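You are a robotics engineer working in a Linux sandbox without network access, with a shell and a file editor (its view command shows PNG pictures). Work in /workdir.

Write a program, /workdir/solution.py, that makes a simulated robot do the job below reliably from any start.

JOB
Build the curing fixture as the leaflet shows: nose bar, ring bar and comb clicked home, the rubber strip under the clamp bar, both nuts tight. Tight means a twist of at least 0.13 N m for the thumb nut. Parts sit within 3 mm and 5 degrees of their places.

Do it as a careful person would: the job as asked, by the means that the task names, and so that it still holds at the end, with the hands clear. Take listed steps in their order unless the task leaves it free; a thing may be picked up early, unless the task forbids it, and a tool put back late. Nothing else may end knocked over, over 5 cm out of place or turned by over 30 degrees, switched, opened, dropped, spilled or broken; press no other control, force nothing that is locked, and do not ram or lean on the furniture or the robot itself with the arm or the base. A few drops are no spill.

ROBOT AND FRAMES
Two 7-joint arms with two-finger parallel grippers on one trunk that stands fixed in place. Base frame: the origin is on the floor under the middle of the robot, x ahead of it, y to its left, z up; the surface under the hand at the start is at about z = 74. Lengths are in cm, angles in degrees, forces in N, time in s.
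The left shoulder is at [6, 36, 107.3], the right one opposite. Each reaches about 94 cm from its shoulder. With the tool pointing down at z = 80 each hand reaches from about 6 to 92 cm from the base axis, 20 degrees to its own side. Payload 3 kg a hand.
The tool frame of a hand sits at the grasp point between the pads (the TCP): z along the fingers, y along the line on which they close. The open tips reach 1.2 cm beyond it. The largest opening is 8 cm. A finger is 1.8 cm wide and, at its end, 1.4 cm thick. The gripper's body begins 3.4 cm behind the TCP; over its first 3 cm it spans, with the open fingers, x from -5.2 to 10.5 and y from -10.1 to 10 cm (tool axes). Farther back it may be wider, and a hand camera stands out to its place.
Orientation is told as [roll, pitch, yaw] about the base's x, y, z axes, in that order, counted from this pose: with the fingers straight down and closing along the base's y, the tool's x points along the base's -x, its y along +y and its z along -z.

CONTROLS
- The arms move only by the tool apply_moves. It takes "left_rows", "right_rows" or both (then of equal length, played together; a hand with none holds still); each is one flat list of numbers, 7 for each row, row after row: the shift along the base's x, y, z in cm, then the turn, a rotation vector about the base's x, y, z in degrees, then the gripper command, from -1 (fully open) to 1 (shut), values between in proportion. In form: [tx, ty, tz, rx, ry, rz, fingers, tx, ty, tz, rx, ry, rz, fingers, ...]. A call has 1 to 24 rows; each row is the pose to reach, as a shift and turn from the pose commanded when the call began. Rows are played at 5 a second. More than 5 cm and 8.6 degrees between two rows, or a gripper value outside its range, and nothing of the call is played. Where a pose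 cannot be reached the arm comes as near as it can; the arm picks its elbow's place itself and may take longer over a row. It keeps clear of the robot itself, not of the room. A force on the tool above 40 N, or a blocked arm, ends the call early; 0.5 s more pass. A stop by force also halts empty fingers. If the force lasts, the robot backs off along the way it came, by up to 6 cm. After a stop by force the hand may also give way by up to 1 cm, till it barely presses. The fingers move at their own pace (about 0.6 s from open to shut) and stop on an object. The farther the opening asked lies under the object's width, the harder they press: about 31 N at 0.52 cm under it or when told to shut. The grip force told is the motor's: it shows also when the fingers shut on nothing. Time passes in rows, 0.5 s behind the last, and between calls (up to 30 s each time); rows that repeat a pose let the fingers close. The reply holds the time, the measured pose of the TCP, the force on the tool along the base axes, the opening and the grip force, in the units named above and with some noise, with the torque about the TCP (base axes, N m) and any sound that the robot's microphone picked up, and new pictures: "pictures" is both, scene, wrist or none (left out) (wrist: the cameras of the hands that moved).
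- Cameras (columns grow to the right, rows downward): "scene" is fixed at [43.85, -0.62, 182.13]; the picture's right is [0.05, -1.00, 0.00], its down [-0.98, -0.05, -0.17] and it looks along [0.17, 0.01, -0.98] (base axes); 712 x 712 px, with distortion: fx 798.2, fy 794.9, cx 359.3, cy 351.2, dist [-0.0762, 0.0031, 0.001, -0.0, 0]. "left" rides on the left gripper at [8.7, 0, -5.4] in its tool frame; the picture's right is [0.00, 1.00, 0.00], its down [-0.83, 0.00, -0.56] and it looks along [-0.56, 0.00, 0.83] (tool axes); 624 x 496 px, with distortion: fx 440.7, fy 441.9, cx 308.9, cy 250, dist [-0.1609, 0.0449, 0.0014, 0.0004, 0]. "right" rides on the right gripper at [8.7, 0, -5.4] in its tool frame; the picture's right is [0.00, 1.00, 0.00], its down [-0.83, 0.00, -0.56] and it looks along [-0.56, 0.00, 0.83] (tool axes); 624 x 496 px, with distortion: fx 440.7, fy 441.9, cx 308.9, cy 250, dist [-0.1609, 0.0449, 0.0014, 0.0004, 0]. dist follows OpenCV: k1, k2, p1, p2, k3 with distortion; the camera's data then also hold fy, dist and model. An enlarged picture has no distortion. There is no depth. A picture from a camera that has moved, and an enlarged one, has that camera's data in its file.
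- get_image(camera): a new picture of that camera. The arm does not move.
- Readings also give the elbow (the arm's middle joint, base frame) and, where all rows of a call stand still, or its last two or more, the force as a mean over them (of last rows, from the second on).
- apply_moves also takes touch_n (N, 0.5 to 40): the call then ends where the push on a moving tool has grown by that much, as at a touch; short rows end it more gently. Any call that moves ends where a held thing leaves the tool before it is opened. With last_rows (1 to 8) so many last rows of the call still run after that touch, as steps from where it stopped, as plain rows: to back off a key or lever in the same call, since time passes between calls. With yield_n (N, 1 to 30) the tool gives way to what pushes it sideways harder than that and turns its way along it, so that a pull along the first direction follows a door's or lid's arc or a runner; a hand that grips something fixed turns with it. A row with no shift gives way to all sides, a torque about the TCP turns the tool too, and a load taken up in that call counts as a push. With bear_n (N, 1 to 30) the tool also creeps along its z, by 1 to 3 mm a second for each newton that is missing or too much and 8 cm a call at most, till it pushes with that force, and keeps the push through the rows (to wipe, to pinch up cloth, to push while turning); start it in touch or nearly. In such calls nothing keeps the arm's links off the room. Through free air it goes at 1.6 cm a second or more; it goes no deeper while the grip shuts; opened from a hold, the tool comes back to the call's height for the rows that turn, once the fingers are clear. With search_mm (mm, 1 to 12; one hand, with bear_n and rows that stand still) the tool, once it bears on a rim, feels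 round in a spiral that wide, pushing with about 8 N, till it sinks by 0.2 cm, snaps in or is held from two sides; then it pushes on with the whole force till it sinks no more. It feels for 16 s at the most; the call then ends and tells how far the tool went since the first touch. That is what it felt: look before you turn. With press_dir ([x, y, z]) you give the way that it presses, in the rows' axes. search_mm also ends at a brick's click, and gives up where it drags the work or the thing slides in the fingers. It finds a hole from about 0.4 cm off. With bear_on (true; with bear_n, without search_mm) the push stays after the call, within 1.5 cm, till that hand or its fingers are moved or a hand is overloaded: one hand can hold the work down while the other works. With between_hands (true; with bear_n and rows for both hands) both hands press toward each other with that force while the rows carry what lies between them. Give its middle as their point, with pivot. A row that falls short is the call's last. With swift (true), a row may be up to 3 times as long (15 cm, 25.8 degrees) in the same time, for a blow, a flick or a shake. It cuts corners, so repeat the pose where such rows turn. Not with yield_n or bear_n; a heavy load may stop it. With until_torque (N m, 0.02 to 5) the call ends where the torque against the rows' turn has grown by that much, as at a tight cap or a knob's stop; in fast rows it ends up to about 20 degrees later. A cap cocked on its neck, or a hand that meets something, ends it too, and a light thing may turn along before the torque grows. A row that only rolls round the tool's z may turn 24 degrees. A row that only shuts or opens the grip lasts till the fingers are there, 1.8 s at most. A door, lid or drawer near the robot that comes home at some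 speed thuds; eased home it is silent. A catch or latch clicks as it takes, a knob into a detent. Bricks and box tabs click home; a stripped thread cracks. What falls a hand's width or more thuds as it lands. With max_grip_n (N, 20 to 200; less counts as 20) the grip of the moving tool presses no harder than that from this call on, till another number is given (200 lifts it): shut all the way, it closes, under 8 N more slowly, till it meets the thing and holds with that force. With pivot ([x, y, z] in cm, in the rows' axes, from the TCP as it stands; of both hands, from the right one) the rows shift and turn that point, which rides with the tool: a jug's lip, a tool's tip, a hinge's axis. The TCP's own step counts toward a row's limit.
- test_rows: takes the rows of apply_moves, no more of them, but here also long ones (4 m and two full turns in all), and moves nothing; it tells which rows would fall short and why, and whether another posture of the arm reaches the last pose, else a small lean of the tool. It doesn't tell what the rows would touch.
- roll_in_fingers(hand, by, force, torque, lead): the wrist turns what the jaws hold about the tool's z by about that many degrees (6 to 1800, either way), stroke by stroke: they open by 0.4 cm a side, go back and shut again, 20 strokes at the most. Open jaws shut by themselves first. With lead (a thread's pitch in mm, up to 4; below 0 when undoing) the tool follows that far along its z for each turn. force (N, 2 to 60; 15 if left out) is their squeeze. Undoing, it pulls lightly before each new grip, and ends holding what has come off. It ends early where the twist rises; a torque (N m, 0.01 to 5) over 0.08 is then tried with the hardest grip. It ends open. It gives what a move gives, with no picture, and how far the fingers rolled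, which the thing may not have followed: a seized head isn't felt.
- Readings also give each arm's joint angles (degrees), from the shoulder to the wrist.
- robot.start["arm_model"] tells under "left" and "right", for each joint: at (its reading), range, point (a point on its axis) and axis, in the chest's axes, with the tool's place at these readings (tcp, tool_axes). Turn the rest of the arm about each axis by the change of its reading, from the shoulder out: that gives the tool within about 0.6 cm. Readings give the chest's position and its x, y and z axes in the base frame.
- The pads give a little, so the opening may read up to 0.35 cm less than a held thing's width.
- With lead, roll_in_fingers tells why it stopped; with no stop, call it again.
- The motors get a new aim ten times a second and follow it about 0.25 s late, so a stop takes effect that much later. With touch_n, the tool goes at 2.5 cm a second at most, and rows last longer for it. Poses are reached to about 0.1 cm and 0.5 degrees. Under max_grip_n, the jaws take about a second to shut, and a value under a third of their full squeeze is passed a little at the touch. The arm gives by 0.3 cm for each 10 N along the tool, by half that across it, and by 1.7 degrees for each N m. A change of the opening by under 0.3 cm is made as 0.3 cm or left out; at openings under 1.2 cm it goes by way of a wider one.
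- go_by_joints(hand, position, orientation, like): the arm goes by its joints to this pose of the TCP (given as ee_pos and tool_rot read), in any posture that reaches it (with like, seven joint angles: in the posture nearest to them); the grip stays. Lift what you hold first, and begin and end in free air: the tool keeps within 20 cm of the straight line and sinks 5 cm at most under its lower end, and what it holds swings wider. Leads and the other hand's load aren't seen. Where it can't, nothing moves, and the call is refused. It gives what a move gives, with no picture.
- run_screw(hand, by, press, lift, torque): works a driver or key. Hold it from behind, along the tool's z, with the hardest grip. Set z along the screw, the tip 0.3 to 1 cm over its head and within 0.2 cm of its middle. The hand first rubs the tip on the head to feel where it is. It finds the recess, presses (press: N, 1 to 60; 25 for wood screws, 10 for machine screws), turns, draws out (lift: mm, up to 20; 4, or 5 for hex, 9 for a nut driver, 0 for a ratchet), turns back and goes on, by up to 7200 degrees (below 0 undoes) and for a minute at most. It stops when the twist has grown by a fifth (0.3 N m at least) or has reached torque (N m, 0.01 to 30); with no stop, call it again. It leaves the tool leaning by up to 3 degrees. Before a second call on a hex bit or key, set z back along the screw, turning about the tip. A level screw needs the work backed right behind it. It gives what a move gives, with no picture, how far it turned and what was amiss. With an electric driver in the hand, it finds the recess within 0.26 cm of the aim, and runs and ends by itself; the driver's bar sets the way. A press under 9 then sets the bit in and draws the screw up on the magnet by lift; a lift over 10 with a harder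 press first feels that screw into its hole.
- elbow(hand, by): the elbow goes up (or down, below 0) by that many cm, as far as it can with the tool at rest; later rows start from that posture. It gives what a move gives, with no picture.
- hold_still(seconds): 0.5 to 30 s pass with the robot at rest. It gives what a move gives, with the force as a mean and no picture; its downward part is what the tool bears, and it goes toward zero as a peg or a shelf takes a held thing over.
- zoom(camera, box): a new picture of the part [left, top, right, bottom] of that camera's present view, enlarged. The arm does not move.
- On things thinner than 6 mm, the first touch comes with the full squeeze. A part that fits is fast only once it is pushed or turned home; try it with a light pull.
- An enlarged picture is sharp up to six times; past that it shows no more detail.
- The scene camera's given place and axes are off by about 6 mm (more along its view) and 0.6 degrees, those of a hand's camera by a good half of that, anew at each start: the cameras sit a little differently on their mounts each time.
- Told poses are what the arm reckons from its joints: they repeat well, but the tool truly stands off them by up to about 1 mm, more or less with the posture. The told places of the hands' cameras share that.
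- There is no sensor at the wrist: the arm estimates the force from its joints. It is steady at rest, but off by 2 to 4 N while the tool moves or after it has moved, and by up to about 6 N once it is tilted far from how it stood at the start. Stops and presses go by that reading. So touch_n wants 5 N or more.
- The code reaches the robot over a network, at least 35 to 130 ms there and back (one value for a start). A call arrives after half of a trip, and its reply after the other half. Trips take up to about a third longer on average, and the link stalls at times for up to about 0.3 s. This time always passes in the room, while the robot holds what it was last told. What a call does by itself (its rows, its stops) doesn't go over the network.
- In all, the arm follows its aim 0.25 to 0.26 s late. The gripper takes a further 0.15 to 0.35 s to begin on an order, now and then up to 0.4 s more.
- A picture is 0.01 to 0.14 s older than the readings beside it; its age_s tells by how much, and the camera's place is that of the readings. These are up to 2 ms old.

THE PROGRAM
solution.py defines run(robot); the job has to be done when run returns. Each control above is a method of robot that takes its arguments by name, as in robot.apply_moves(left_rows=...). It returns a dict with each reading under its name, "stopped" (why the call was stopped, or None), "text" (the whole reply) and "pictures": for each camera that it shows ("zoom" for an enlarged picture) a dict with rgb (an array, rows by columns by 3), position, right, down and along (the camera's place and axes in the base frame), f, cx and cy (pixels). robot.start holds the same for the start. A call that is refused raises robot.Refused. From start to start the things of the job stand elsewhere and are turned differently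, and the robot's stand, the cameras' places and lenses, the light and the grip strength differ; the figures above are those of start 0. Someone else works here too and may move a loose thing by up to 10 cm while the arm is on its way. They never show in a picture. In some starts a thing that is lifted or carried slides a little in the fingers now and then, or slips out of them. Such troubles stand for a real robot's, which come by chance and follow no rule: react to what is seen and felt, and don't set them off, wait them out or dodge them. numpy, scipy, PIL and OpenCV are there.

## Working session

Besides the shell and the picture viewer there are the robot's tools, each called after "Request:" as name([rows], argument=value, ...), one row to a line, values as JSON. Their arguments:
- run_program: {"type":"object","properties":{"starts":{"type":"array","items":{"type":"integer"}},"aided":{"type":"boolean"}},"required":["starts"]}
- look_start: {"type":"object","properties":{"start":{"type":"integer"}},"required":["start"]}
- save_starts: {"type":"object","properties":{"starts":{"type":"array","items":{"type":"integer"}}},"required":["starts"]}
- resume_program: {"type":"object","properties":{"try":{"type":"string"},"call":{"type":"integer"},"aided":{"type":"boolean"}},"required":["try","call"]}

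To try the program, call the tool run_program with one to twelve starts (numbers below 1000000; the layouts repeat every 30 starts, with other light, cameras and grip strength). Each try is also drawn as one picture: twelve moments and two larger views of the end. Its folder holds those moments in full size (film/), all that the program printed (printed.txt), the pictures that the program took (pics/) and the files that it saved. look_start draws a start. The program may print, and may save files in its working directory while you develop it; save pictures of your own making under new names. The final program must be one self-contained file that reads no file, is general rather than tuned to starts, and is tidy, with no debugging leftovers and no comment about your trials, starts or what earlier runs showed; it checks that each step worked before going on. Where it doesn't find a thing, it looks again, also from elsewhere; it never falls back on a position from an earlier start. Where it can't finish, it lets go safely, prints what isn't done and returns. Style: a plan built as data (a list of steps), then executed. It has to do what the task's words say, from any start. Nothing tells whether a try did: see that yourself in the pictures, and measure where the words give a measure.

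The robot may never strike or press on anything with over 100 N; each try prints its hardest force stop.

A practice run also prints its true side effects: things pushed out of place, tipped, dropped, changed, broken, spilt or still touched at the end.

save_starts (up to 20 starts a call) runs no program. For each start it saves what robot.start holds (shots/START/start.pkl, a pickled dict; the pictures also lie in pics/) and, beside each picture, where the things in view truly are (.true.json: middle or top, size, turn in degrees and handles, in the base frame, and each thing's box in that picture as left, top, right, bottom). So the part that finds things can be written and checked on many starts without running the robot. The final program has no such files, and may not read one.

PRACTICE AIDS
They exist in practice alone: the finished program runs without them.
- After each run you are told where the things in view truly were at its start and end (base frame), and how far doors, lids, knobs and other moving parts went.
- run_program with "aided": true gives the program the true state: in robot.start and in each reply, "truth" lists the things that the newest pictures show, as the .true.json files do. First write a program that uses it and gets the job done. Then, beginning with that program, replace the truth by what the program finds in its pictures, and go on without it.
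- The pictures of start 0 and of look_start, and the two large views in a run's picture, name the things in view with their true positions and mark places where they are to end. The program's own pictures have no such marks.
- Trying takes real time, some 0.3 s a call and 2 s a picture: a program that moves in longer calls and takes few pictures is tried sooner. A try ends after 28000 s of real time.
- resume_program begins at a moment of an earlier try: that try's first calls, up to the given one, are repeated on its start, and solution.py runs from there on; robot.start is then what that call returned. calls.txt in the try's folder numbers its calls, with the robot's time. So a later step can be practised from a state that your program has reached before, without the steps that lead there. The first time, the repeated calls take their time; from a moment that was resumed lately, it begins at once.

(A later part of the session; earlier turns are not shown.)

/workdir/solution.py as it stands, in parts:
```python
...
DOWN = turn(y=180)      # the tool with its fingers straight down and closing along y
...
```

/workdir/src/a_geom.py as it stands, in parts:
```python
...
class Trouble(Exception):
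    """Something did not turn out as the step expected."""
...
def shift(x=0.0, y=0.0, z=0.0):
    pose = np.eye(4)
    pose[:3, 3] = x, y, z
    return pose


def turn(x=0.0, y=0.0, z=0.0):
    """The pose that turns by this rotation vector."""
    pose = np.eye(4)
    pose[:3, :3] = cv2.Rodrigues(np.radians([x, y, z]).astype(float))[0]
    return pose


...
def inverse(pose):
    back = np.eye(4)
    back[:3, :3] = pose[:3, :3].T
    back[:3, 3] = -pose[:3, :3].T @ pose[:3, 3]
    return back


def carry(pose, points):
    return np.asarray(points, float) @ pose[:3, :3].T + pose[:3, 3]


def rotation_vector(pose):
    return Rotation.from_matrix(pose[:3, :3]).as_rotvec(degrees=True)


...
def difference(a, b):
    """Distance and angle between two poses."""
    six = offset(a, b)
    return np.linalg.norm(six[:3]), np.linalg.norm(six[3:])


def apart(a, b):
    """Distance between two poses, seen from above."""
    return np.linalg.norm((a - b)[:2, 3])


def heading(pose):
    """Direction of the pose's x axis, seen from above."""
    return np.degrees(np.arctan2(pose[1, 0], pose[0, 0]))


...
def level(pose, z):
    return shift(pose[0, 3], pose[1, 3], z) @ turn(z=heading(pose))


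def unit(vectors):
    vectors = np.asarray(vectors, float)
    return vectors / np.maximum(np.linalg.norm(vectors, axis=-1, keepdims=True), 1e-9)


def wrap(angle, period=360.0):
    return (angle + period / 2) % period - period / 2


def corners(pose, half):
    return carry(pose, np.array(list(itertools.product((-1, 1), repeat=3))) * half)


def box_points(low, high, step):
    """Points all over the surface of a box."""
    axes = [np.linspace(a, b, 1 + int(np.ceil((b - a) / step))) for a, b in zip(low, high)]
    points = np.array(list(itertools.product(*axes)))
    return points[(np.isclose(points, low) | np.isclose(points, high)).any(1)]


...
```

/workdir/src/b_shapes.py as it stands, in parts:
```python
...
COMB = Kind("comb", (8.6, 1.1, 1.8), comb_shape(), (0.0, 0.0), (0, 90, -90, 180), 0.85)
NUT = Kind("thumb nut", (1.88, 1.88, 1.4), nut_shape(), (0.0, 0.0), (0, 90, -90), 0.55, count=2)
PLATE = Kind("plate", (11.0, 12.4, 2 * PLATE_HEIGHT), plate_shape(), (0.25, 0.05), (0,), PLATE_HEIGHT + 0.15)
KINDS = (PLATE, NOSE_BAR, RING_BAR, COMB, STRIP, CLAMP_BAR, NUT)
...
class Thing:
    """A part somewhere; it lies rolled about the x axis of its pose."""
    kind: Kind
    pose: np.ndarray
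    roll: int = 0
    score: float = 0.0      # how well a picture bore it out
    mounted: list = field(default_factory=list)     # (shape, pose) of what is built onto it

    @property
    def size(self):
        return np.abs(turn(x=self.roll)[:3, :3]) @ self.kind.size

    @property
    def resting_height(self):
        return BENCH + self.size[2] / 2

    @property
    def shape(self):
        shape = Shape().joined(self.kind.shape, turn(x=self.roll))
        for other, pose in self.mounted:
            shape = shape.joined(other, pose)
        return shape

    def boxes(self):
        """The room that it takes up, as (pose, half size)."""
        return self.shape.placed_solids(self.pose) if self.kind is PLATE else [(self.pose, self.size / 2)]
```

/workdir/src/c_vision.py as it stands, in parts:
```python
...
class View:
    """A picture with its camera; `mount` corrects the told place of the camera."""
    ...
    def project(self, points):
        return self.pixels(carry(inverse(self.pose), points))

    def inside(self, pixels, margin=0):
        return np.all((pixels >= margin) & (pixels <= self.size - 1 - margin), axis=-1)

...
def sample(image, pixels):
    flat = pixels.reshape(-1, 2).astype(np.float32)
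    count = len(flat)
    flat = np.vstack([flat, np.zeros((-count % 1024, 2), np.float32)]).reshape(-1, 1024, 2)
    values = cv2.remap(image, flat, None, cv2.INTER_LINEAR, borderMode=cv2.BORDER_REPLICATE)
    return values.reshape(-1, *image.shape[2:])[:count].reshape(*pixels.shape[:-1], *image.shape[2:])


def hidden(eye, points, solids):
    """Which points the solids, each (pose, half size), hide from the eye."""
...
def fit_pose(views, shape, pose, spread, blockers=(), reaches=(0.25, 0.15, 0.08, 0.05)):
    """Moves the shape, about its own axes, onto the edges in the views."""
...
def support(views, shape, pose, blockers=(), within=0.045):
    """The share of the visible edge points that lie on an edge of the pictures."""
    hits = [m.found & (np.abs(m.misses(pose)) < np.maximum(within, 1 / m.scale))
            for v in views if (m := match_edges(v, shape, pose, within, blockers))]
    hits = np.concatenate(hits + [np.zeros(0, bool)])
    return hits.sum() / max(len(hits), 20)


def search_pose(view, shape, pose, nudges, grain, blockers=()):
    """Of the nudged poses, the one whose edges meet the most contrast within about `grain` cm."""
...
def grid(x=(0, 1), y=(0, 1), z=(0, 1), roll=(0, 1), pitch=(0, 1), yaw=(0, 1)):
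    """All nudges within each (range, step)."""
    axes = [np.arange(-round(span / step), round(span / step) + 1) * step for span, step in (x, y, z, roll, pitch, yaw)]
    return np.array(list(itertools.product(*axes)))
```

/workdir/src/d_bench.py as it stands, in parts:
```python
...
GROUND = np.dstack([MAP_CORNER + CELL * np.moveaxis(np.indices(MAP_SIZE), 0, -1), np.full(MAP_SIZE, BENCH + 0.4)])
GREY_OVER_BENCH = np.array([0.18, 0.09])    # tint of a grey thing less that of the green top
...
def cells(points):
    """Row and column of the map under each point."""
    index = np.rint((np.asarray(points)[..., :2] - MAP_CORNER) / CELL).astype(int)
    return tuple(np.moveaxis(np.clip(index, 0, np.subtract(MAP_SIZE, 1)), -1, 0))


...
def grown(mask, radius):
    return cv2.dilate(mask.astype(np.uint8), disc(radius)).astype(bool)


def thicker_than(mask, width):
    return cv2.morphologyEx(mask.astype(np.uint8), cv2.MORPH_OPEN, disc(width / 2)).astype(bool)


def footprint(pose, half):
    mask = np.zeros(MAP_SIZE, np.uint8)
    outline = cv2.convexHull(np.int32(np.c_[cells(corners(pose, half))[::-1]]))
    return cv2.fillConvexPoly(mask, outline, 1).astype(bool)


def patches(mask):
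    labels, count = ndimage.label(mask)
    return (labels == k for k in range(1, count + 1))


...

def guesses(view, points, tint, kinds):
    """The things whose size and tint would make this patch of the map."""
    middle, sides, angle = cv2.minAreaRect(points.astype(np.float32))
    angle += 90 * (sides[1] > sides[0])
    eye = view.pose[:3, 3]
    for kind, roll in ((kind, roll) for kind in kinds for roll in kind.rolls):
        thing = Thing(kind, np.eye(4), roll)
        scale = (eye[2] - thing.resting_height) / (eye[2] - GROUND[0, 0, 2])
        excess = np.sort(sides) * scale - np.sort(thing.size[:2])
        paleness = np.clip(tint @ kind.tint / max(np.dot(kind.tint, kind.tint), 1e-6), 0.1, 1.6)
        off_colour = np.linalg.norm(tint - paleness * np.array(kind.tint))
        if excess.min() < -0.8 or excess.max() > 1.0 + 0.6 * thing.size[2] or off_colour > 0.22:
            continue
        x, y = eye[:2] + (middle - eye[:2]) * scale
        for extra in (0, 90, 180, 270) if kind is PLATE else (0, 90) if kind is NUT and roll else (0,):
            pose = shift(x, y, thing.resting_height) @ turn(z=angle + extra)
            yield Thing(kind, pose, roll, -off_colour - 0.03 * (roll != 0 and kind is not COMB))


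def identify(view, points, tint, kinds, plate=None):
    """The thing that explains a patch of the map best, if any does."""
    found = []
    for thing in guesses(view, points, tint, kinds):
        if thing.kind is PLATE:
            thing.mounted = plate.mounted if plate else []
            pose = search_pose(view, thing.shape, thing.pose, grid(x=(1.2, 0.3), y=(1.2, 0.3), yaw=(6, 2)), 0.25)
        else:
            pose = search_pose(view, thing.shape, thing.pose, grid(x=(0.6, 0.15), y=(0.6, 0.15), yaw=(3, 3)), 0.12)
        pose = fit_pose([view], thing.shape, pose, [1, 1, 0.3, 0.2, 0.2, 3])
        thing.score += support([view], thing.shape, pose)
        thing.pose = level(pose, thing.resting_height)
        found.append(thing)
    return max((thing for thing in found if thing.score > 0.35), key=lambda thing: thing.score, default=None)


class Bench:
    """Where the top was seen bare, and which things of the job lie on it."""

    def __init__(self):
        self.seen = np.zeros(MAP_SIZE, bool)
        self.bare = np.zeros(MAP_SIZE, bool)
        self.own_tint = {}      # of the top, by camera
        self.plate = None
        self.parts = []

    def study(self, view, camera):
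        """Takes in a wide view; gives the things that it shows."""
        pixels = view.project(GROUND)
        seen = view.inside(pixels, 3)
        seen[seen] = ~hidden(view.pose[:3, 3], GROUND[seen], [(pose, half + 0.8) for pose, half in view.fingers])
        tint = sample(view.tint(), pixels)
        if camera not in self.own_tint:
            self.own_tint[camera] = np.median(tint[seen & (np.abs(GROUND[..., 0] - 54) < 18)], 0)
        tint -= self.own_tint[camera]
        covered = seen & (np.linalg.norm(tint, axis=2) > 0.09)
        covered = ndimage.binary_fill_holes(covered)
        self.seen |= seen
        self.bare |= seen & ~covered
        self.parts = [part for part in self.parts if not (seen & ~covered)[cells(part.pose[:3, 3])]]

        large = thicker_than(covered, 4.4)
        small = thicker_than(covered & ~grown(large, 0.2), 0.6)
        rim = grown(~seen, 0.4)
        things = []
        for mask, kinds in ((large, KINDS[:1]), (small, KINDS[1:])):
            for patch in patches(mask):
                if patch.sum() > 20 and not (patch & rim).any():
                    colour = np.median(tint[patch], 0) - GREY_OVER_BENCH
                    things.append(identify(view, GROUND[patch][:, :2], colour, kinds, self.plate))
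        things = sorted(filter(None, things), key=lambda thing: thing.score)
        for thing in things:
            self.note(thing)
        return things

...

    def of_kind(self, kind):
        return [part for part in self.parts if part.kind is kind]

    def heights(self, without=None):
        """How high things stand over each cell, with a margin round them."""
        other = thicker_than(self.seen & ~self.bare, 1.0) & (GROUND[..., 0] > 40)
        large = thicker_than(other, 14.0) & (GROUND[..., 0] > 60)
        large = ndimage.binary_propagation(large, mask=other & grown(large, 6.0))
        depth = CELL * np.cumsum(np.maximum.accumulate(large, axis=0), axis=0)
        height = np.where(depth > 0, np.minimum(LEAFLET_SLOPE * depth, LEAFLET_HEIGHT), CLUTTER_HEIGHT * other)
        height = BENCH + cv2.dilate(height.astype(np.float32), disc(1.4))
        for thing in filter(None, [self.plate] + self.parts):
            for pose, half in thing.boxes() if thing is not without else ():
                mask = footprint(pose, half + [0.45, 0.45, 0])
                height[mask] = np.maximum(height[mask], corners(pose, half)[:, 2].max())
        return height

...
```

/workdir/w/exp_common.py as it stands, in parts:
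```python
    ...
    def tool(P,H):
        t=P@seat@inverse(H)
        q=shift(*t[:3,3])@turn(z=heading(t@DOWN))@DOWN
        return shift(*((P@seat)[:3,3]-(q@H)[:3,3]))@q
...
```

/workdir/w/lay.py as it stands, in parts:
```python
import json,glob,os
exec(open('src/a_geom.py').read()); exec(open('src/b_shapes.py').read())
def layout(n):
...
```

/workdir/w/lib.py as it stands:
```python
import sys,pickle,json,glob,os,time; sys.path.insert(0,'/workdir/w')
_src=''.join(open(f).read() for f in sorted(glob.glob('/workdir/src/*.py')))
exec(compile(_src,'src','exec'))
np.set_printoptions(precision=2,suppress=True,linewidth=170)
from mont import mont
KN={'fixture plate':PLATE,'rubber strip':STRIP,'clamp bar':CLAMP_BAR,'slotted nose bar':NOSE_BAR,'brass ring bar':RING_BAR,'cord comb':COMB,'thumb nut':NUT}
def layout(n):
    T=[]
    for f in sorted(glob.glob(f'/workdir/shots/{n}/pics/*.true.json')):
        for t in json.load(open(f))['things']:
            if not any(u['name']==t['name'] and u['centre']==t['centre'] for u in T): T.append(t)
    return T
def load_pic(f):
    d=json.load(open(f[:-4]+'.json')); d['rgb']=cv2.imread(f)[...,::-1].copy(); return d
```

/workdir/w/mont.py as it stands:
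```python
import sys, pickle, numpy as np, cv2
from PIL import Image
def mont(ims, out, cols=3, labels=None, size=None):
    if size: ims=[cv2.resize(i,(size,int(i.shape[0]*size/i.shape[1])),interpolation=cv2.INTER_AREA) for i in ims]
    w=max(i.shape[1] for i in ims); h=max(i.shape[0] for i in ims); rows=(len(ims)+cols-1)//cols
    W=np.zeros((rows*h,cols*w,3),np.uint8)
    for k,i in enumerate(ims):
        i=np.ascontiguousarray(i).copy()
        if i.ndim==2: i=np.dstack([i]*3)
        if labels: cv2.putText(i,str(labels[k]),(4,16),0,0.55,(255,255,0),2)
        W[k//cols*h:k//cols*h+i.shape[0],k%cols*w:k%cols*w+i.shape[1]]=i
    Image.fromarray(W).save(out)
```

```bash
cd /workdir; python - <<'EOF'
s=open('src/d_bench.py').read()
a=s.index('def identify('); b=s.index('class Bench:')
s=s[:a]+'''def identify(view, candidates):
    """The candidate that an enlarged view bears out best, if any is."""
    for thing in candidates:
        span = 1.2 if thing.kind is PLATE else 0.75
        pose = search_pose(view, thing.shape, thing.pose, grid(x=(span, 0.15), y=(span, 0.15), yaw=(4, 2)), 0.12)
        pose = fit_pose([view], thing.shape, pose, [1, 1, 0.5, 0.2, 0.2, 3])
        thing.score += support([view], thing.shape, pose)
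        thing.pose = level(pose, thing.resting_height)
    return max((thing for thing in candidates if thing.score > 0.5), key=lambda thing: thing.score, default=None)


'''+s[b:]
a=s.index('    def study('); b=s.index('    def of_kind(')
s=s[:a]+'''    def study(self, view, camera, enlarge):
        """Takes in a wide view; enlarge(points) gives a closer picture of what is not known yet."""
        pixels = view.project(GROUND)
        seen = view.inside(pixels, 3)
        seen[seen] = ~hidden(view.pose[:3, 3], GROUND[seen], [(pose, half + 0.8) for pose, half in view.fingers])
        tint = sample(view.tint(), pixels)
        if camera not in self.own_tint:
            self.own_tint[camera] = np.median(tint[seen & (np.abs(GROUND[..., 0] - 54) < 18)], 0)
        tint -= self.own_tint[camera]
        covered = ndimage.binary_fill_holes(seen & (np.linalg.norm(tint, axis=2) > 0.09))
        self.seen |= seen
        self.bare |= seen & ~covered
        gone = seen & ~grown(covered, 0.8)
        self.parts = [part for part in self.parts if not gone[cells(part.pose[:3, 3])]]

        large = thicker_than(covered, 4.4)
        small = thicker_than(covered & ~grown(large, 0.2), 0.6)
        rim = grown(~seen, 0.4)
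        for mask, kinds in ((large, KINDS[:1]), (small, KINDS[1:])):
            for patch in patches(mask):
                if patch.sum() < 30 or (patch & rim).any():
                    continue
                colour = np.median(tint[patch], 0) - GREY_OVER_BENCH
                candidates = list(guesses(view, GROUND[patch][:, :2], colour, kinds, self.mounted))
                if candidates and not any(map(self.knows, candidates)):
                    thing = identify(enlarge(corners(candidates[0].pose, candidates[0].size / 2 + 2)), candidates)
                    if thing:
                        self.note(thing)

    def knows(self, thing):
        return any(known.kind is thing.kind and known.sure and apart(known.pose, thing.pose) < 1.2
                   and (thing.kind is NUT or abs(wrap(heading(known.pose) - heading(thing.pose), 180)) < 8)
                   for known in self.things())

    def note(self, thing):
        if thing.kind is PLATE:
            self.plate = thing
        else:
            self.parts = [part for part in self.parts if apart(part.pose, thing.pose) > 1.5] + [thing]
            for surplus in sorted(self.of_kind(thing.kind), key=lambda part: part.sure)[:-thing.kind.count]:
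                self.parts.remove(surplus)
        self.bare |= footprint(thing.pose, thing.size / 2 + (2.5 if thing.kind is PLATE else 1.2))

    def things(self):
        return self.parts + ([self.plate] if self.plate else [])

'''+s[b:]
s=s.replace("return [part for part in self.parts if part.kind is kind]","return [thing for thing in self.things() if thing.kind is kind]")
s=s.replace("for thing in filter(None, [self.plate] + self.parts):","for thing in self.things():")
s=s.replace("def guesses(view, points, tint, kinds):","def guesses(view, points, tint, kinds, mounted):")
s=s.replace("""            yield Thing(kind, pose, roll, -off_colour - 0.03 * (roll != 0 and kind is not COMB))""","""            yield Thing(kind, pose, roll, -off_colour / 2, mounted if kind is PLATE else [])""")
s=s.replace("""        paleness = np.clip(tint @ kind.tint / max(np.dot(kind.tint, kind.tint), 1e-6), 0.1, 1.6)
        off_colour = np.linalg.norm(tint - paleness * np.array(kind.tint))
""","""        strength = np.clip(tint @ kind.tint / max(np.dot(kind.tint, kind.tint), 1e-6), 0.1, 1.6)
        off_colour = 0 if kind is PLATE else np.linalg.norm(tint - strength * np.array(kind.tint))
""")
s=s.replace("""        self.plate = None
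        self.parts = []
""","""        self.plate = None
        self.mounted = []       # (shape, pose) of what is built onto the plate
        self.parts = []         # the loose ones
""")
open('src/d_bench.py','w').write(s)
s=open('src/b_shapes.py').read()
s=s.replace("""     # (shape, pose) of what is built onto it
""","""     # (shape, pose) of what is built onto it
    sure: bool = True       # False where it may have moved since it was seen
""")
open('src/b_shapes.py','w').write(s)
EOF
cat > src/e_arms.py <<'EOF'
# ---------------------------------------------------------------- the arms

HANDS = ("left", "right")
SIDE = {"left": 1, "right": -1}
TIPS = 1.2              # the finger tips reach this far beyond the TCP
HALF_FINGER = 0.9       # half a finger's width
CAMERA = shift(8.7, 0, -5.4) @ turn(y=-34.25) @ turn(z=90)
HAND_POINTS = np.vstack([box_points((-2.5, -10.2, -10.8), (2.5, 10.2, -3.4), 1.0),
                         box_points((-5.2, -3.0, -8.0), (-2.5, 3.0, -4.4), 1.0),
                         box_points((2.5, -2.8, -8.2), (11.0, 2.8, -4.8), 1.0),
                         box_points((-6.0, -6.0, -33.0), (6.0, 6.0, -11.0), 3.0)])


def other(hand):
    return "left" if hand == "right" else "right"


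def shoulder(hand):
    return np.array([6.0, 36.0 * SIDE[hand], 107.3])


def bearing(hand, point):
    """Direction from the shoulder to the point, seen from above."""
    x, y = (np.asarray(point)[:2] - shoulder(hand)[:2])
    return np.degrees(np.arctan2(y, x))


def easy_yaw(hand, point):
    """The tool's yaw there with the last joint in the middle of its range."""
    return bearing(hand, point) - 45 * SIDE[hand]


def swivel(hand, tool):
    """How far the last joint stands from the middle of its range."""
    _, _, z, w = Rotation.from_matrix((tool @ DOWN)[:3, :3]).as_quat()
    return wrap(np.degrees(2 * np.arctan2(z, w)) - easy_yaw(hand, tool[:3, 3]))


def stretch(hand, tool):
    """Distance from the shoulder to the wrist."""
    way = shoulder(hand) - carry(tool, (0, 0, -20.7))
    return np.linalg.norm(way - 8.8 * unit(way - (way @ tool[:3, 2]) * tool[:3, 2]))


def comfortable(hand, tool):
    return stretch(hand, tool) < 70.3 and abs(swivel(hand, tool)) < 140


def leaning(lean):
    """The tool leaning toward its camera's side by this angle, with the tips' lowest edge at height 0."""
    return shift(z=HALF_FINGER * abs(np.sin(np.radians(lean)))) @ turn(y=-lean) @ DOWN @ shift(z=-TIPS)


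def viewpoint(point, yaw, pitch, distance):
    """The tool's pose with its camera aimed at the point."""
    camera = turn(z=yaw) @ turn(y=pitch) @ DOWN @ CAMERA
    camera[:3, 3] = np.array(point) - distance * camera[:3, 2]
    return camera @ inverse(CAMERA)


def between(a, b, step, angle):
    """Poses from a (left out) to b, no farther apart than `step` cm and `angle` degrees."""
    distance, swing = difference(a, b)
    count = max(1, int(np.ceil(max(distance / step, swing / angle))))
    vector = rotation_vector(inverse(a) @ b)
    return [shift(*(b - a)[:3, 3] * k / count) @ a @ turn(*vector * k / count) for k in range(1, count + 1)]


def sweep(hand, a, b):
    """Poses from a to b that turn the way round that the wrist can go."""
    yaws = [easy_yaw(hand, pose[:3, 3]) + swivel(hand, pose) for pose in (a, b)]
    tilts = [turn(z=-yaw) @ shift(*-pose[:3, 3]) @ pose for yaw, pose in zip(yaws, (a, b))]
    tilt = rotation_vector(inverse(tilts[0]) @ tilts[1])
    count = int(max(difference(a, b)[0] / 3.2, np.hypot(yaws[1] - yaws[0], np.linalg.norm(tilt)) / 6.5)) + 1
    return [shift(*(a + t * (b - a))[:3, 3]) @ turn(z=yaws[0] + t * (yaws[1] - yaws[0])) @ tilts[0] @ turn(*t * tilt)
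            for t in np.linspace(0, 1, count + 1)]


def finger_solids(tool, opening):
    solids = []
    for s in (-1, 1):
        solids.append((tool @ shift(0, s * (opening / 2 + 0.68), 0.25), np.array([0.95, 0.7, 0.95])))
        solids.append((tool @ shift(0, s * (opening / 2 + 1.4), -2.0), np.array([1.15, 1.15, 1.4])))
    return solids


def outline(opening, load=None):
    """Points all over a hand and its load, in the tool's frame."""
    solids = finger_solids(np.eye(4), opening) + ([(load.pose, load.size / 2)] if load else [])
    return np.vstack([HAND_POINTS] + [carry(pose, box_points(-half, half, 0.7)) for pose, half in solids])


def headroom(heights, points, tool):
    """How far the tool could sink before one of its points meets something."""
    placed = carry(tool, points)
    return np.min(placed[:, 2] - heights[cells(placed)])


class Arms:
    """The robot's controls, in terms of poses."""

    def __init__(self, robot):
        self.robot = robot
        self.reading = robot.start
        self.aim = {hand: self.pose(hand) for hand in HANDS}
        self.asked = dict.fromkeys(HANDS, 8.0)          # opening of the fingers
        self.mount = dict.fromkeys(HANDS, np.eye(4))    # correction of the told camera place
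        self.load = dict.fromkeys(HANDS)                # a Thing, with its pose in the tool's frame
        self.clicks = 0

    def pose(self, hand):
        pose = shift(*self.reading[f"{hand}_ee_pos"])
        pose[:3, :3] = Rotation.from_euler("xyz", self.reading[f"{hand}_tool_rot"], degrees=True).as_matrix()
        return pose @ DOWN

    def opening(self, hand):
        return self.reading[f"{hand}_width"]

    def push(self, hand):
        """The upward force on the tool."""
        return self.reading[f"{hand}_force"][2]

    def call(self, control, **arguments):
        reply = getattr(self.robot, control)(**arguments)
        if "left_ee_pos" in reply:
            self.reading = reply
        self.clicks += any(word in str(reply.get("heard")) for word in ("snap", "click"))
        return reply

    def rows(self, hand, poses):
        start = self.aim[hand]
        fingers = np.clip(1 - self.asked[hand] / 4, -1, 1)
        return {f"{hand}_rows": [float(v) for pose in poses
                                 for v in (*(pose - start)[:3, 3], *rotation_vector(pose @ inverse(start)), fingers)]}

    def reaches(self, hand, poses):
        picks = np.unique(np.linspace(0, len(poses) - 1, 24).round().astype(int))
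        return "fall short" not in self.call("test_rows", **self.rows(hand, [poses[k] for k in picks]))["text"]

    def play(self, hand, poses, **options):
        """One call; afterwards the aim is where the arm was sent, or where it stopped."""
        reply = self.call("apply_moves", **self.rows(hand, poses), **options)
        distance, angle = difference(poses[-1], self.pose(hand))
        astray = reply["stopped"] or "bear_n" in options or distance > 0.25 or angle > 1.0
        self.aim[hand] = self.pose(hand) if astray else poses[-1]
        if self.load[hand] and self.opening(hand) < 0.4:
            raise Trouble(f"the {self.load[hand].kind.name} slipped out of the {hand} hand")
        if reply["stopped"] and not options:
            raise Trouble(f"the {hand} arm was stopped: {reply['stopped']}")
        return reply

    def move(self, hand, *targets, step=3.5, **options):
        """Straight from target to target; tells whether one of the options ended it early."""
        poses = [self.aim[hand]]
        for target in targets:
            poses += between(poses[-1], target, step, 7.0)
        return any(self.play(hand, poses[k:k + 24], **options)["stopped"] for k in range(1, len(poses), 24))

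    def rise(self, hand, height):
        self.move(hand, shift(z=height) @ self.aim[hand], step=2.0)

    def settle(self, hand, target):
        """Goes to the target and takes out what the arm's friction leaves over."""
        self.move(hand, target, step=1.0)
        for _ in range(2):
            distance, angle = difference(self.pose(hand), target)
            if distance < 0.05 and angle < 0.35:
                return
            self.aim[hand] = self.pose(hand)
            self.move(hand, target)
        if difference(self.pose(hand), target)[0] > 0.3:
            raise Trouble(f"the {hand} hand does not get to its place")

    def descend(self, hand, target):
        """Goes down to a target where nothing should be in the way."""
        if self.move(hand, target, step=0.5, touch_n=9):
            raise Trouble(f"the {hand} hand met something on its way down")

    def set_fingers(self, hand, opening):
        self.asked[hand] = opening
        self.play(hand, [self.aim[hand]] * 3)

    def grip(self, hand, width):
        self.set_fingers(hand, 0)
        if not -0.4 < self.opening(hand) - width < 0.2:
            raise Trouble(f"the {hand} hand shut to {self.opening(hand)} cm on a part of {width:.1f} cm")

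    def release(self, hand, play):
        """Opens by this much; gives what was held, with its pose in the base frame."""
        thing, self.load[hand] = self.load[hand], None
        thing.pose = self.pose(hand) @ thing.pose
        self.set_fingers(hand, self.opening(hand) + play)
        return thing

    def load_solids(self, hand):
        load = self.load[hand]
        return [(self.pose(hand) @ load.pose, load.size / 2 + 0.08)] if load else []

    def look(self, hand, points=None):
        """A picture from the hand's camera, enlarged round the points if there are any."""
        if points is None:
            picture = self.call("get_image", camera=hand)["pictures"][hand]
        else:
            whole = View(self.robot.start["pictures"][hand], self.mount[hand])
            whole.pose = self.pose(hand) @ CAMERA @ self.mount[hand]
            pixels = np.clip(whole.project(points), 0, whole.size)
            middle = (pixels.min(0) + pixels.max(0)) / 2
            half = np.maximum(np.ptp(pixels, axis=0) / 2, 55)
            box = np.clip([middle - half, middle + half], 0, whole.size).ravel()
            picture = self.call("zoom", camera=hand, box=[int(v) for v in box])["pictures"]["zoom"]
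        return View(picture, self.mount[hand], finger_solids(self.pose(hand), self.opening(hand)))


EOF
cd w; python - <<'EOF'
from lib import *
print(CAMERA)
print(np.array([[0, -0.8266, -0.5629, 0], [1, 0, 0, 0], [0, -0.5629, 0.8266, 0], [0, 0, 0, 1]]))
print(len(outline(3)), leaning(30), stretch('right',shift(85.8,-36,75.5)@DOWN))
print(swivel('left',shift(47,-16,91)@turn(x=-90)@DOWN))
EOF
grep -h "fall short\|in reach" /workdir/runs/*/printed.txt | cut -c1-300 | sort | uniq -c | sort -rn | head -5
```

```text
[[ 0.   -0.83 -0.56  8.7 ]
 [ 1.    0.    0.    0.  ]
 [ 0.   -0.56  0.83 -5.4 ]
 [ 0.    0.    0.    1.  ]]
[[ 0.   -0.83 -0.56  0.  ]
 [ 1.    0.    0.    0.  ]
 [ 0.   -0.56  0.83  0.  ]
 [ 0.    0.    0.    1.  ]]
1414 [[-0.87  0.    0.5  -0.6 ]
 [ 0.    1.    0.    0.  ]
 [-0.5   0.   -0.87  1.49]
 [ 0.    0.    0.    1.  ]] 71.86243803267462
96.74557964748283
      1 {'stopped': None, 'text': 'right hand would fall short: row 2, 3, 4 (row 2: joint 7 at its end (1 is at the shoulder); short by 2.3 cm and 23.0 degrees; no clear posture reaches the last pose from here)', 'right hand would fall short': 'row 2, 3, 4 (row 2: joint 7 at its end (1 is at the shoulder); 
      1 {'stopped': None, 'text': 'every row is in reach', 'every row is in reach': '', 'truth': [{'name': 'fixture plate', 'centre': [50.5, -3.4, 76.6], 'size': [11.0, 12.4, 5.2], 'yaw': -170.0, 'tilt': 0, 'foot_top_z': [74.0, 79.1]}, {'name': 'rubber strip', 'centre': [55.1, 11.7, 74.4], 'size': [10.4, 1.
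      1 90 every row is in reach
      1 90 15 left hand would fall short: row 6, 7, 8 (row 6: joint 5, 7 at its end (1 is at the shoulder); short by 5.4 cm and 19.0 degrees; another posture of the arm reaches the last pose)
      1 -90 every row is in reach
```

```bash
cd /workdir && ls && wc -l src/*.py && cat src/a_geom.py src/b_shapes.py
```

```text
old
pics
runs
shots
solution.py
src
start0
w
  104 src/a_geom.py
  184 src/b_shapes.py
  202 src/c_vision.py
  165 src/d_bench.py
  213 src/e_arms.py
  868 total
"""Builds the curing fixture of the leaflet with two arms and their hand cameras."""
import itertools
from dataclasses import dataclass, field

import cv2
import numpy as np
from scipy import ndimage
from scipy.optimize import least_squares
from scipy.spatial.transform import Rotation


class Trouble(Exception):
    """Something did not turn out as the step expected."""


# ---------------------------------------------------------------- poses (4 x 4, cm, degrees)


def shift(x=0.0, y=0.0, z=0.0):
    pose = np.eye(4)
    pose[:3, 3] = x, y, z
    return pose


def turn(x=0.0, y=0.0, z=0.0):
    """The pose that turns by this rotation vector."""
    pose = np.eye(4)
    pose[:3, :3] = cv2.Rodrigues(np.radians([x, y, z]).astype(float))[0]
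    return pose


def nudge(six):
    """The pose made of a shift (first three numbers) and a rotation vector (last three)."""
    return shift(*six[:3]) @ turn(*six[3:])


def inverse(pose):
    back = np.eye(4)
    back[:3, :3] = pose[:3, :3].T
    back[:3, 3] = -pose[:3, :3].T @ pose[:3, 3]
    return back


def carry(pose, points):
    return np.asarray(points, float) @ pose[:3, :3].T + pose[:3, 3]


def rotation_vector(pose):
    return Rotation.from_matrix(pose[:3, :3]).as_rotvec(degrees=True)


def offset(a, b):
    """The six numbers that nudge pose a onto pose b."""
    step = inverse(a) @ b
    return np.r_[step[:3, 3], rotation_vector(step)]


def difference(a, b):
    """Distance and angle between two poses."""
    six = offset(a, b)
    return np.linalg.norm(six[:3]), np.linalg.norm(six[3:])


def apart(a, b):
    """Distance between two poses, seen from above."""
    return np.linalg.norm((a - b)[:2, 3])


def heading(pose):
    """Direction of the pose's x axis, seen from above."""
    return np.degrees(np.arctan2(pose[1, 0], pose[0, 0]))


def at_height(pose, z):
    return shift(z=z - pose[2, 3]) @ pose


def level(pose, z):
    return shift(pose[0, 3], pose[1, 3], z) @ turn(z=heading(pose))


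def unit(vectors):
    vectors = np.asarray(vectors, float)
    return vectors / np.maximum(np.linalg.norm(vectors, axis=-1, keepdims=True), 1e-9)


def wrap(angle, period=360.0):
    return (angle + period / 2) % period - period / 2


def corners(pose, half):
    return carry(pose, np.array(list(itertools.product((-1, 1), repeat=3))) * half)


def box_points(low, high, step):
    """Points all over the surface of a box."""
    axes = [np.linspace(a, b, 1 + int(np.ceil((b - a) / step))) for a, b in zip(low, high)]
    points = np.array(list(itertools.product(*axes)))
    return points[(np.isclose(points, low) | np.isclose(points, high)).any(1)]


DOWN = turn(y=180)      # the tool with its fingers straight down and closing along y


# ---------------------------------------------------------------- the kit, as the leaflet draws it

BENCH = 74.0            # height of the bench top
PLATE_HEIGHT = 2.7      # of the plate's face over the bench
STUD_HEIGHT = 2.44      # over the plate's face, like the next two
PIN_HEIGHT = 0.73
POCKET_HEIGHT = 0.62
POCKET_WIDTH = 1.76
POCKET_Y = -1.4
THREAD_PITCH = 0.08


class Shape:
    """Edge points to look for in pictures, and boxes that hide what lies behind them."""

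    def __init__(self):
        self.points, self.tangents = np.zeros((0, 3)), np.zeros((0, 3))
        self.radii = np.zeros(0)        # not 0 on a rod, whose edge lies this far to the side
        self.solids = []

    def add(self, points, tangents, radius=0.0):
        self.points = np.vstack([self.points, points])
        self.tangents = np.vstack([self.tangents, unit(np.broadcast_to(tangents, np.shape(points)))])
        self.radii = np.r_[self.radii, np.full(len(points), radius)]

    def line(self, a, b, radius=0.0, step=0.2):
        a, b = np.array(a, float), np.array(b, float)
        count = max(1, round(np.linalg.norm(b - a) / step))
        self.add(a + np.outer((np.arange(count) + 0.5) / count, b - a), b - a, radius)

    def rectangle(self, half_x, low_y, high_y, z):
        for x in (-half_x, half_x):
            self.line((x, low_y, z), (x, high_y, z), step=0.12)
        for y in (low_y, high_y):
            self.line((-half_x, y, z), (half_x, y, z))

    def circle(self, x, y, z, radius, count):
        angle = np.linspace(0, 2 * np.pi, count, endpoint=False)
        c, s = np.cos(angle), np.sin(angle)
        self.add(np.c_[x + radius * c, y + radius * s, np.full(count, z)], np.c_[-s, c, np.zeros(count)])

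    def rod(self, x, y, low, high, radius):
        for side in (-radius, radius):
            self.line((x, y, low), (x, y, high), side, step=0.12)

    def solid(self, low, high):
        self.solids.append((shift(*np.add(low, high) / 2), np.subtract(high, low) / 2))

    def placed_solids(self, pose, grow=0.0):
        return [(pose @ place, half + grow) for place, half in self.solids]

    def joined(self, other, pose):
        """A new shape: this one with the other one added at the pose."""
        shape = Shape()
        shape.points = np.vstack([self.points, carry(pose, other.points)])
        shape.tangents = np.vstack([self.tangents, other.tangents @ pose[:3, :3].T])
        shape.radii = np.r_[self.radii, other.radii]
        shape.solids = self.solids + other.placed_solids(pose)
        return shape


def plate_shape():
    """Origin in the middle of the face; x along the bars, y toward the nose bar's pins."""
    shape = Shape()
    for z in (0, -0.7):
        shape.line((-5.0, -6.19, z), (5.0, -6.19, z))
        shape.line((-4.4, 6.19, z), (4.4, 6.19, z))
        for s in (-1, 1):
            shape.line((5.49 * s, -5.7, z), (5.49 * s, -0.1, z))
            shape.line((5.49 * s, 0, z), (4.89 * s, 1.2, z))
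            shape.line((4.89 * s, 1.3, z), (4.89 * s, 5.7, z))
    for s in (-1, 1):
        for x, y in ((4.0, 4.8), (2.7, 1.6)):
            shape.rod(s * x, y, 0.08, 0.5, 0.25)
            shape.circle(s * x, y, PIN_HEIGHT, 0.155, 10)
            shape.solid((s * x - 0.12, y - 0.12, 0), (s * x + 0.12, y + 0.12, PIN_HEIGHT))
        shape.rod(4.2 * s, -4.7, 0.1, STUD_HEIGHT - 0.3, 0.255)
        shape.circle(4.2 * s, -4.7, STUD_HEIGHT, 0.15, 10)
        shape.solid((4.2 * s - 0.15, -4.85, 0), (4.2 * s + 0.15, -4.55, STUD_HEIGHT))
    front, back = POCKET_Y - POCKET_WIDTH / 2, POCKET_Y + POCKET_WIDTH / 2
    for z in (0, POCKET_HEIGHT):
        shape.rectangle(4.63, front, back, z)
    shape.solid((-5.49, -6.19, -0.7), (5.49, 0, 0))
    shape.solid((-4.89, -6.19, -0.7), (4.89, 6.19, 0))
    shape.solid((-4.63, front, -0.1), (4.63, back, POCKET_HEIGHT))
    return shape


def bar_shape(size, hole_x, hole_radius):
    half = np.array(size) / 2 - 0.01
    shape = Shape()
    for z in (-half[2], half[2]):
        shape.rectangle(half[0], -half[1], half[1], z)
        for s in (-1, 1):
            shape.circle(s * hole_x, 0, z, hole_radius, 20)
    for sx, sy in itertools.product((-1, 1), repeat=2):
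        shape.line(half * (sx, sy, -1), half * (sx, sy, 1), step=0.15)
    shape.solid(-half, half)
    return shape


def comb_shape():
    """Teeth along +z."""
    shape = Shape()
    for s in (-1, 1):
        shape.line((-4.2, 0.52 * s, -0.87), (4.2, 0.52 * s, -0.87))
        shape.line((4.27 * s, -0.45, -0.87), (4.27 * s, 0.45, -0.87), step=0.12)
        for x in (-4.3, 4.3):
            shape.line((x, 0.54 * s, -0.8), (x, 0.54 * s, 0.4), step=0.12)
    for x in np.arange(-8, 9) * 0.526:
        shape.line((x, -0.45, 0.89), (x, 0.45, 0.89), step=0.3)
        for sx, sy in itertools.product((-1, 1), repeat=2):
            shape.line((x + 0.1 * sx, 0.54 * sy, 0.45), (x + 0.1 * sx, 0.54 * sy, 0.8))
    shape.solid((-4.3, -0.54, -0.87), (4.3, 0.54, 0.87))
    return shape


def nut_shape():
    shape = Shape()
    for z in (-0.7, 0.7):
        shape.circle(0, 0, z, 0.277, 24)
    shape.circle(0, 0, 0.7, 0.92, 48)
    shape.rod(0, 0, -0.5, 0.5, 0.94)
    shape.solid((-0.64, -0.64, -0.7), (0.64, 0.64, 0.7))
    return shape


@dataclass(eq=False)
class Kind:
    """A kind of part: origin in its middle, x along it, z up when it is built in."""
    name: str
    size: tuple
    shape: Shape
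    tint: tuple             # log of red and of blue over green
    rolls: tuple            # the turns about x in which it can lie and look different
    grip_height: float      # of the finger tips over its foot
    striped: bool = False   # on its upper face
    count: int = 1


def bar(name, size, hole_x, tint, striped=False):
    return Kind(name, size, bar_shape(size, hole_x, 0.29), tint, (0, 90), 0.25, striped)


NOSE_BAR = bar("nose bar", (9.3, 2.0, 0.9), 4.0, (0.0, 0.05), striped=True)
RING_BAR = bar("ring bar", (8.04, 1.22, 0.9), 2.7, (0.15, -0.7), striped=True)
STRIP = bar("rubber strip", (10.4, 1.62, 0.8), 4.2, (0.5, -0.4))
CLAMP_BAR = bar("clamp bar", (10.4, 1.6, 0.8), 4.2, (-0.35, 0.45))
COMB = Kind("comb", (8.6, 1.1, 1.8), comb_shape(), (0.0, 0.0), (0, 90, -90, 180), 0.85)
NUT = Kind("thumb nut", (1.88, 1.88, 1.4), nut_shape(), (0.0, 0.0), (0, 90, -90), 0.55, count=2)
PLATE = Kind("plate", (11.0, 12.4, 2 * PLATE_HEIGHT), plate_shape(), (0.25, 0.05), (0,), PLATE_HEIGHT + 0.15)
KINDS = (PLATE, NOSE_BAR, RING_BAR, COMB, STRIP, CLAMP_BAR, NUT)


@dataclass(eq=False)
class Thing:
    """A part somewhere; it lies rolled about the x axis of its pose."""
    kind: Kind
    pose: np.ndarray
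    roll: int = 0
    score: float = 0.0      # how well a picture bore it out
    mounted: list = field(default_factory=list)     # (shape, pose) of what is built onto it
    sure: bool = True       # False where it may have moved since it was seen

    @property
    def size(self):
        return np.abs(turn(x=self.roll)[:3, :3]) @ self.kind.size

    @property
    def resting_height(self):
        return BENCH + self.size[2] / 2

    @property
    def shape(self):
        shape = Shape().joined(self.kind.shape, turn(x=self.roll))
        for other, pose in self.mounted:
            shape = shape.joined(other, pose)
        return shape

    def boxes(self):
        """The room that it takes up, as (pose, half size)."""
        return self.shape.placed_solids(self.pose) if self.kind is PLATE else [(self.pose, self.size / 2)]
```

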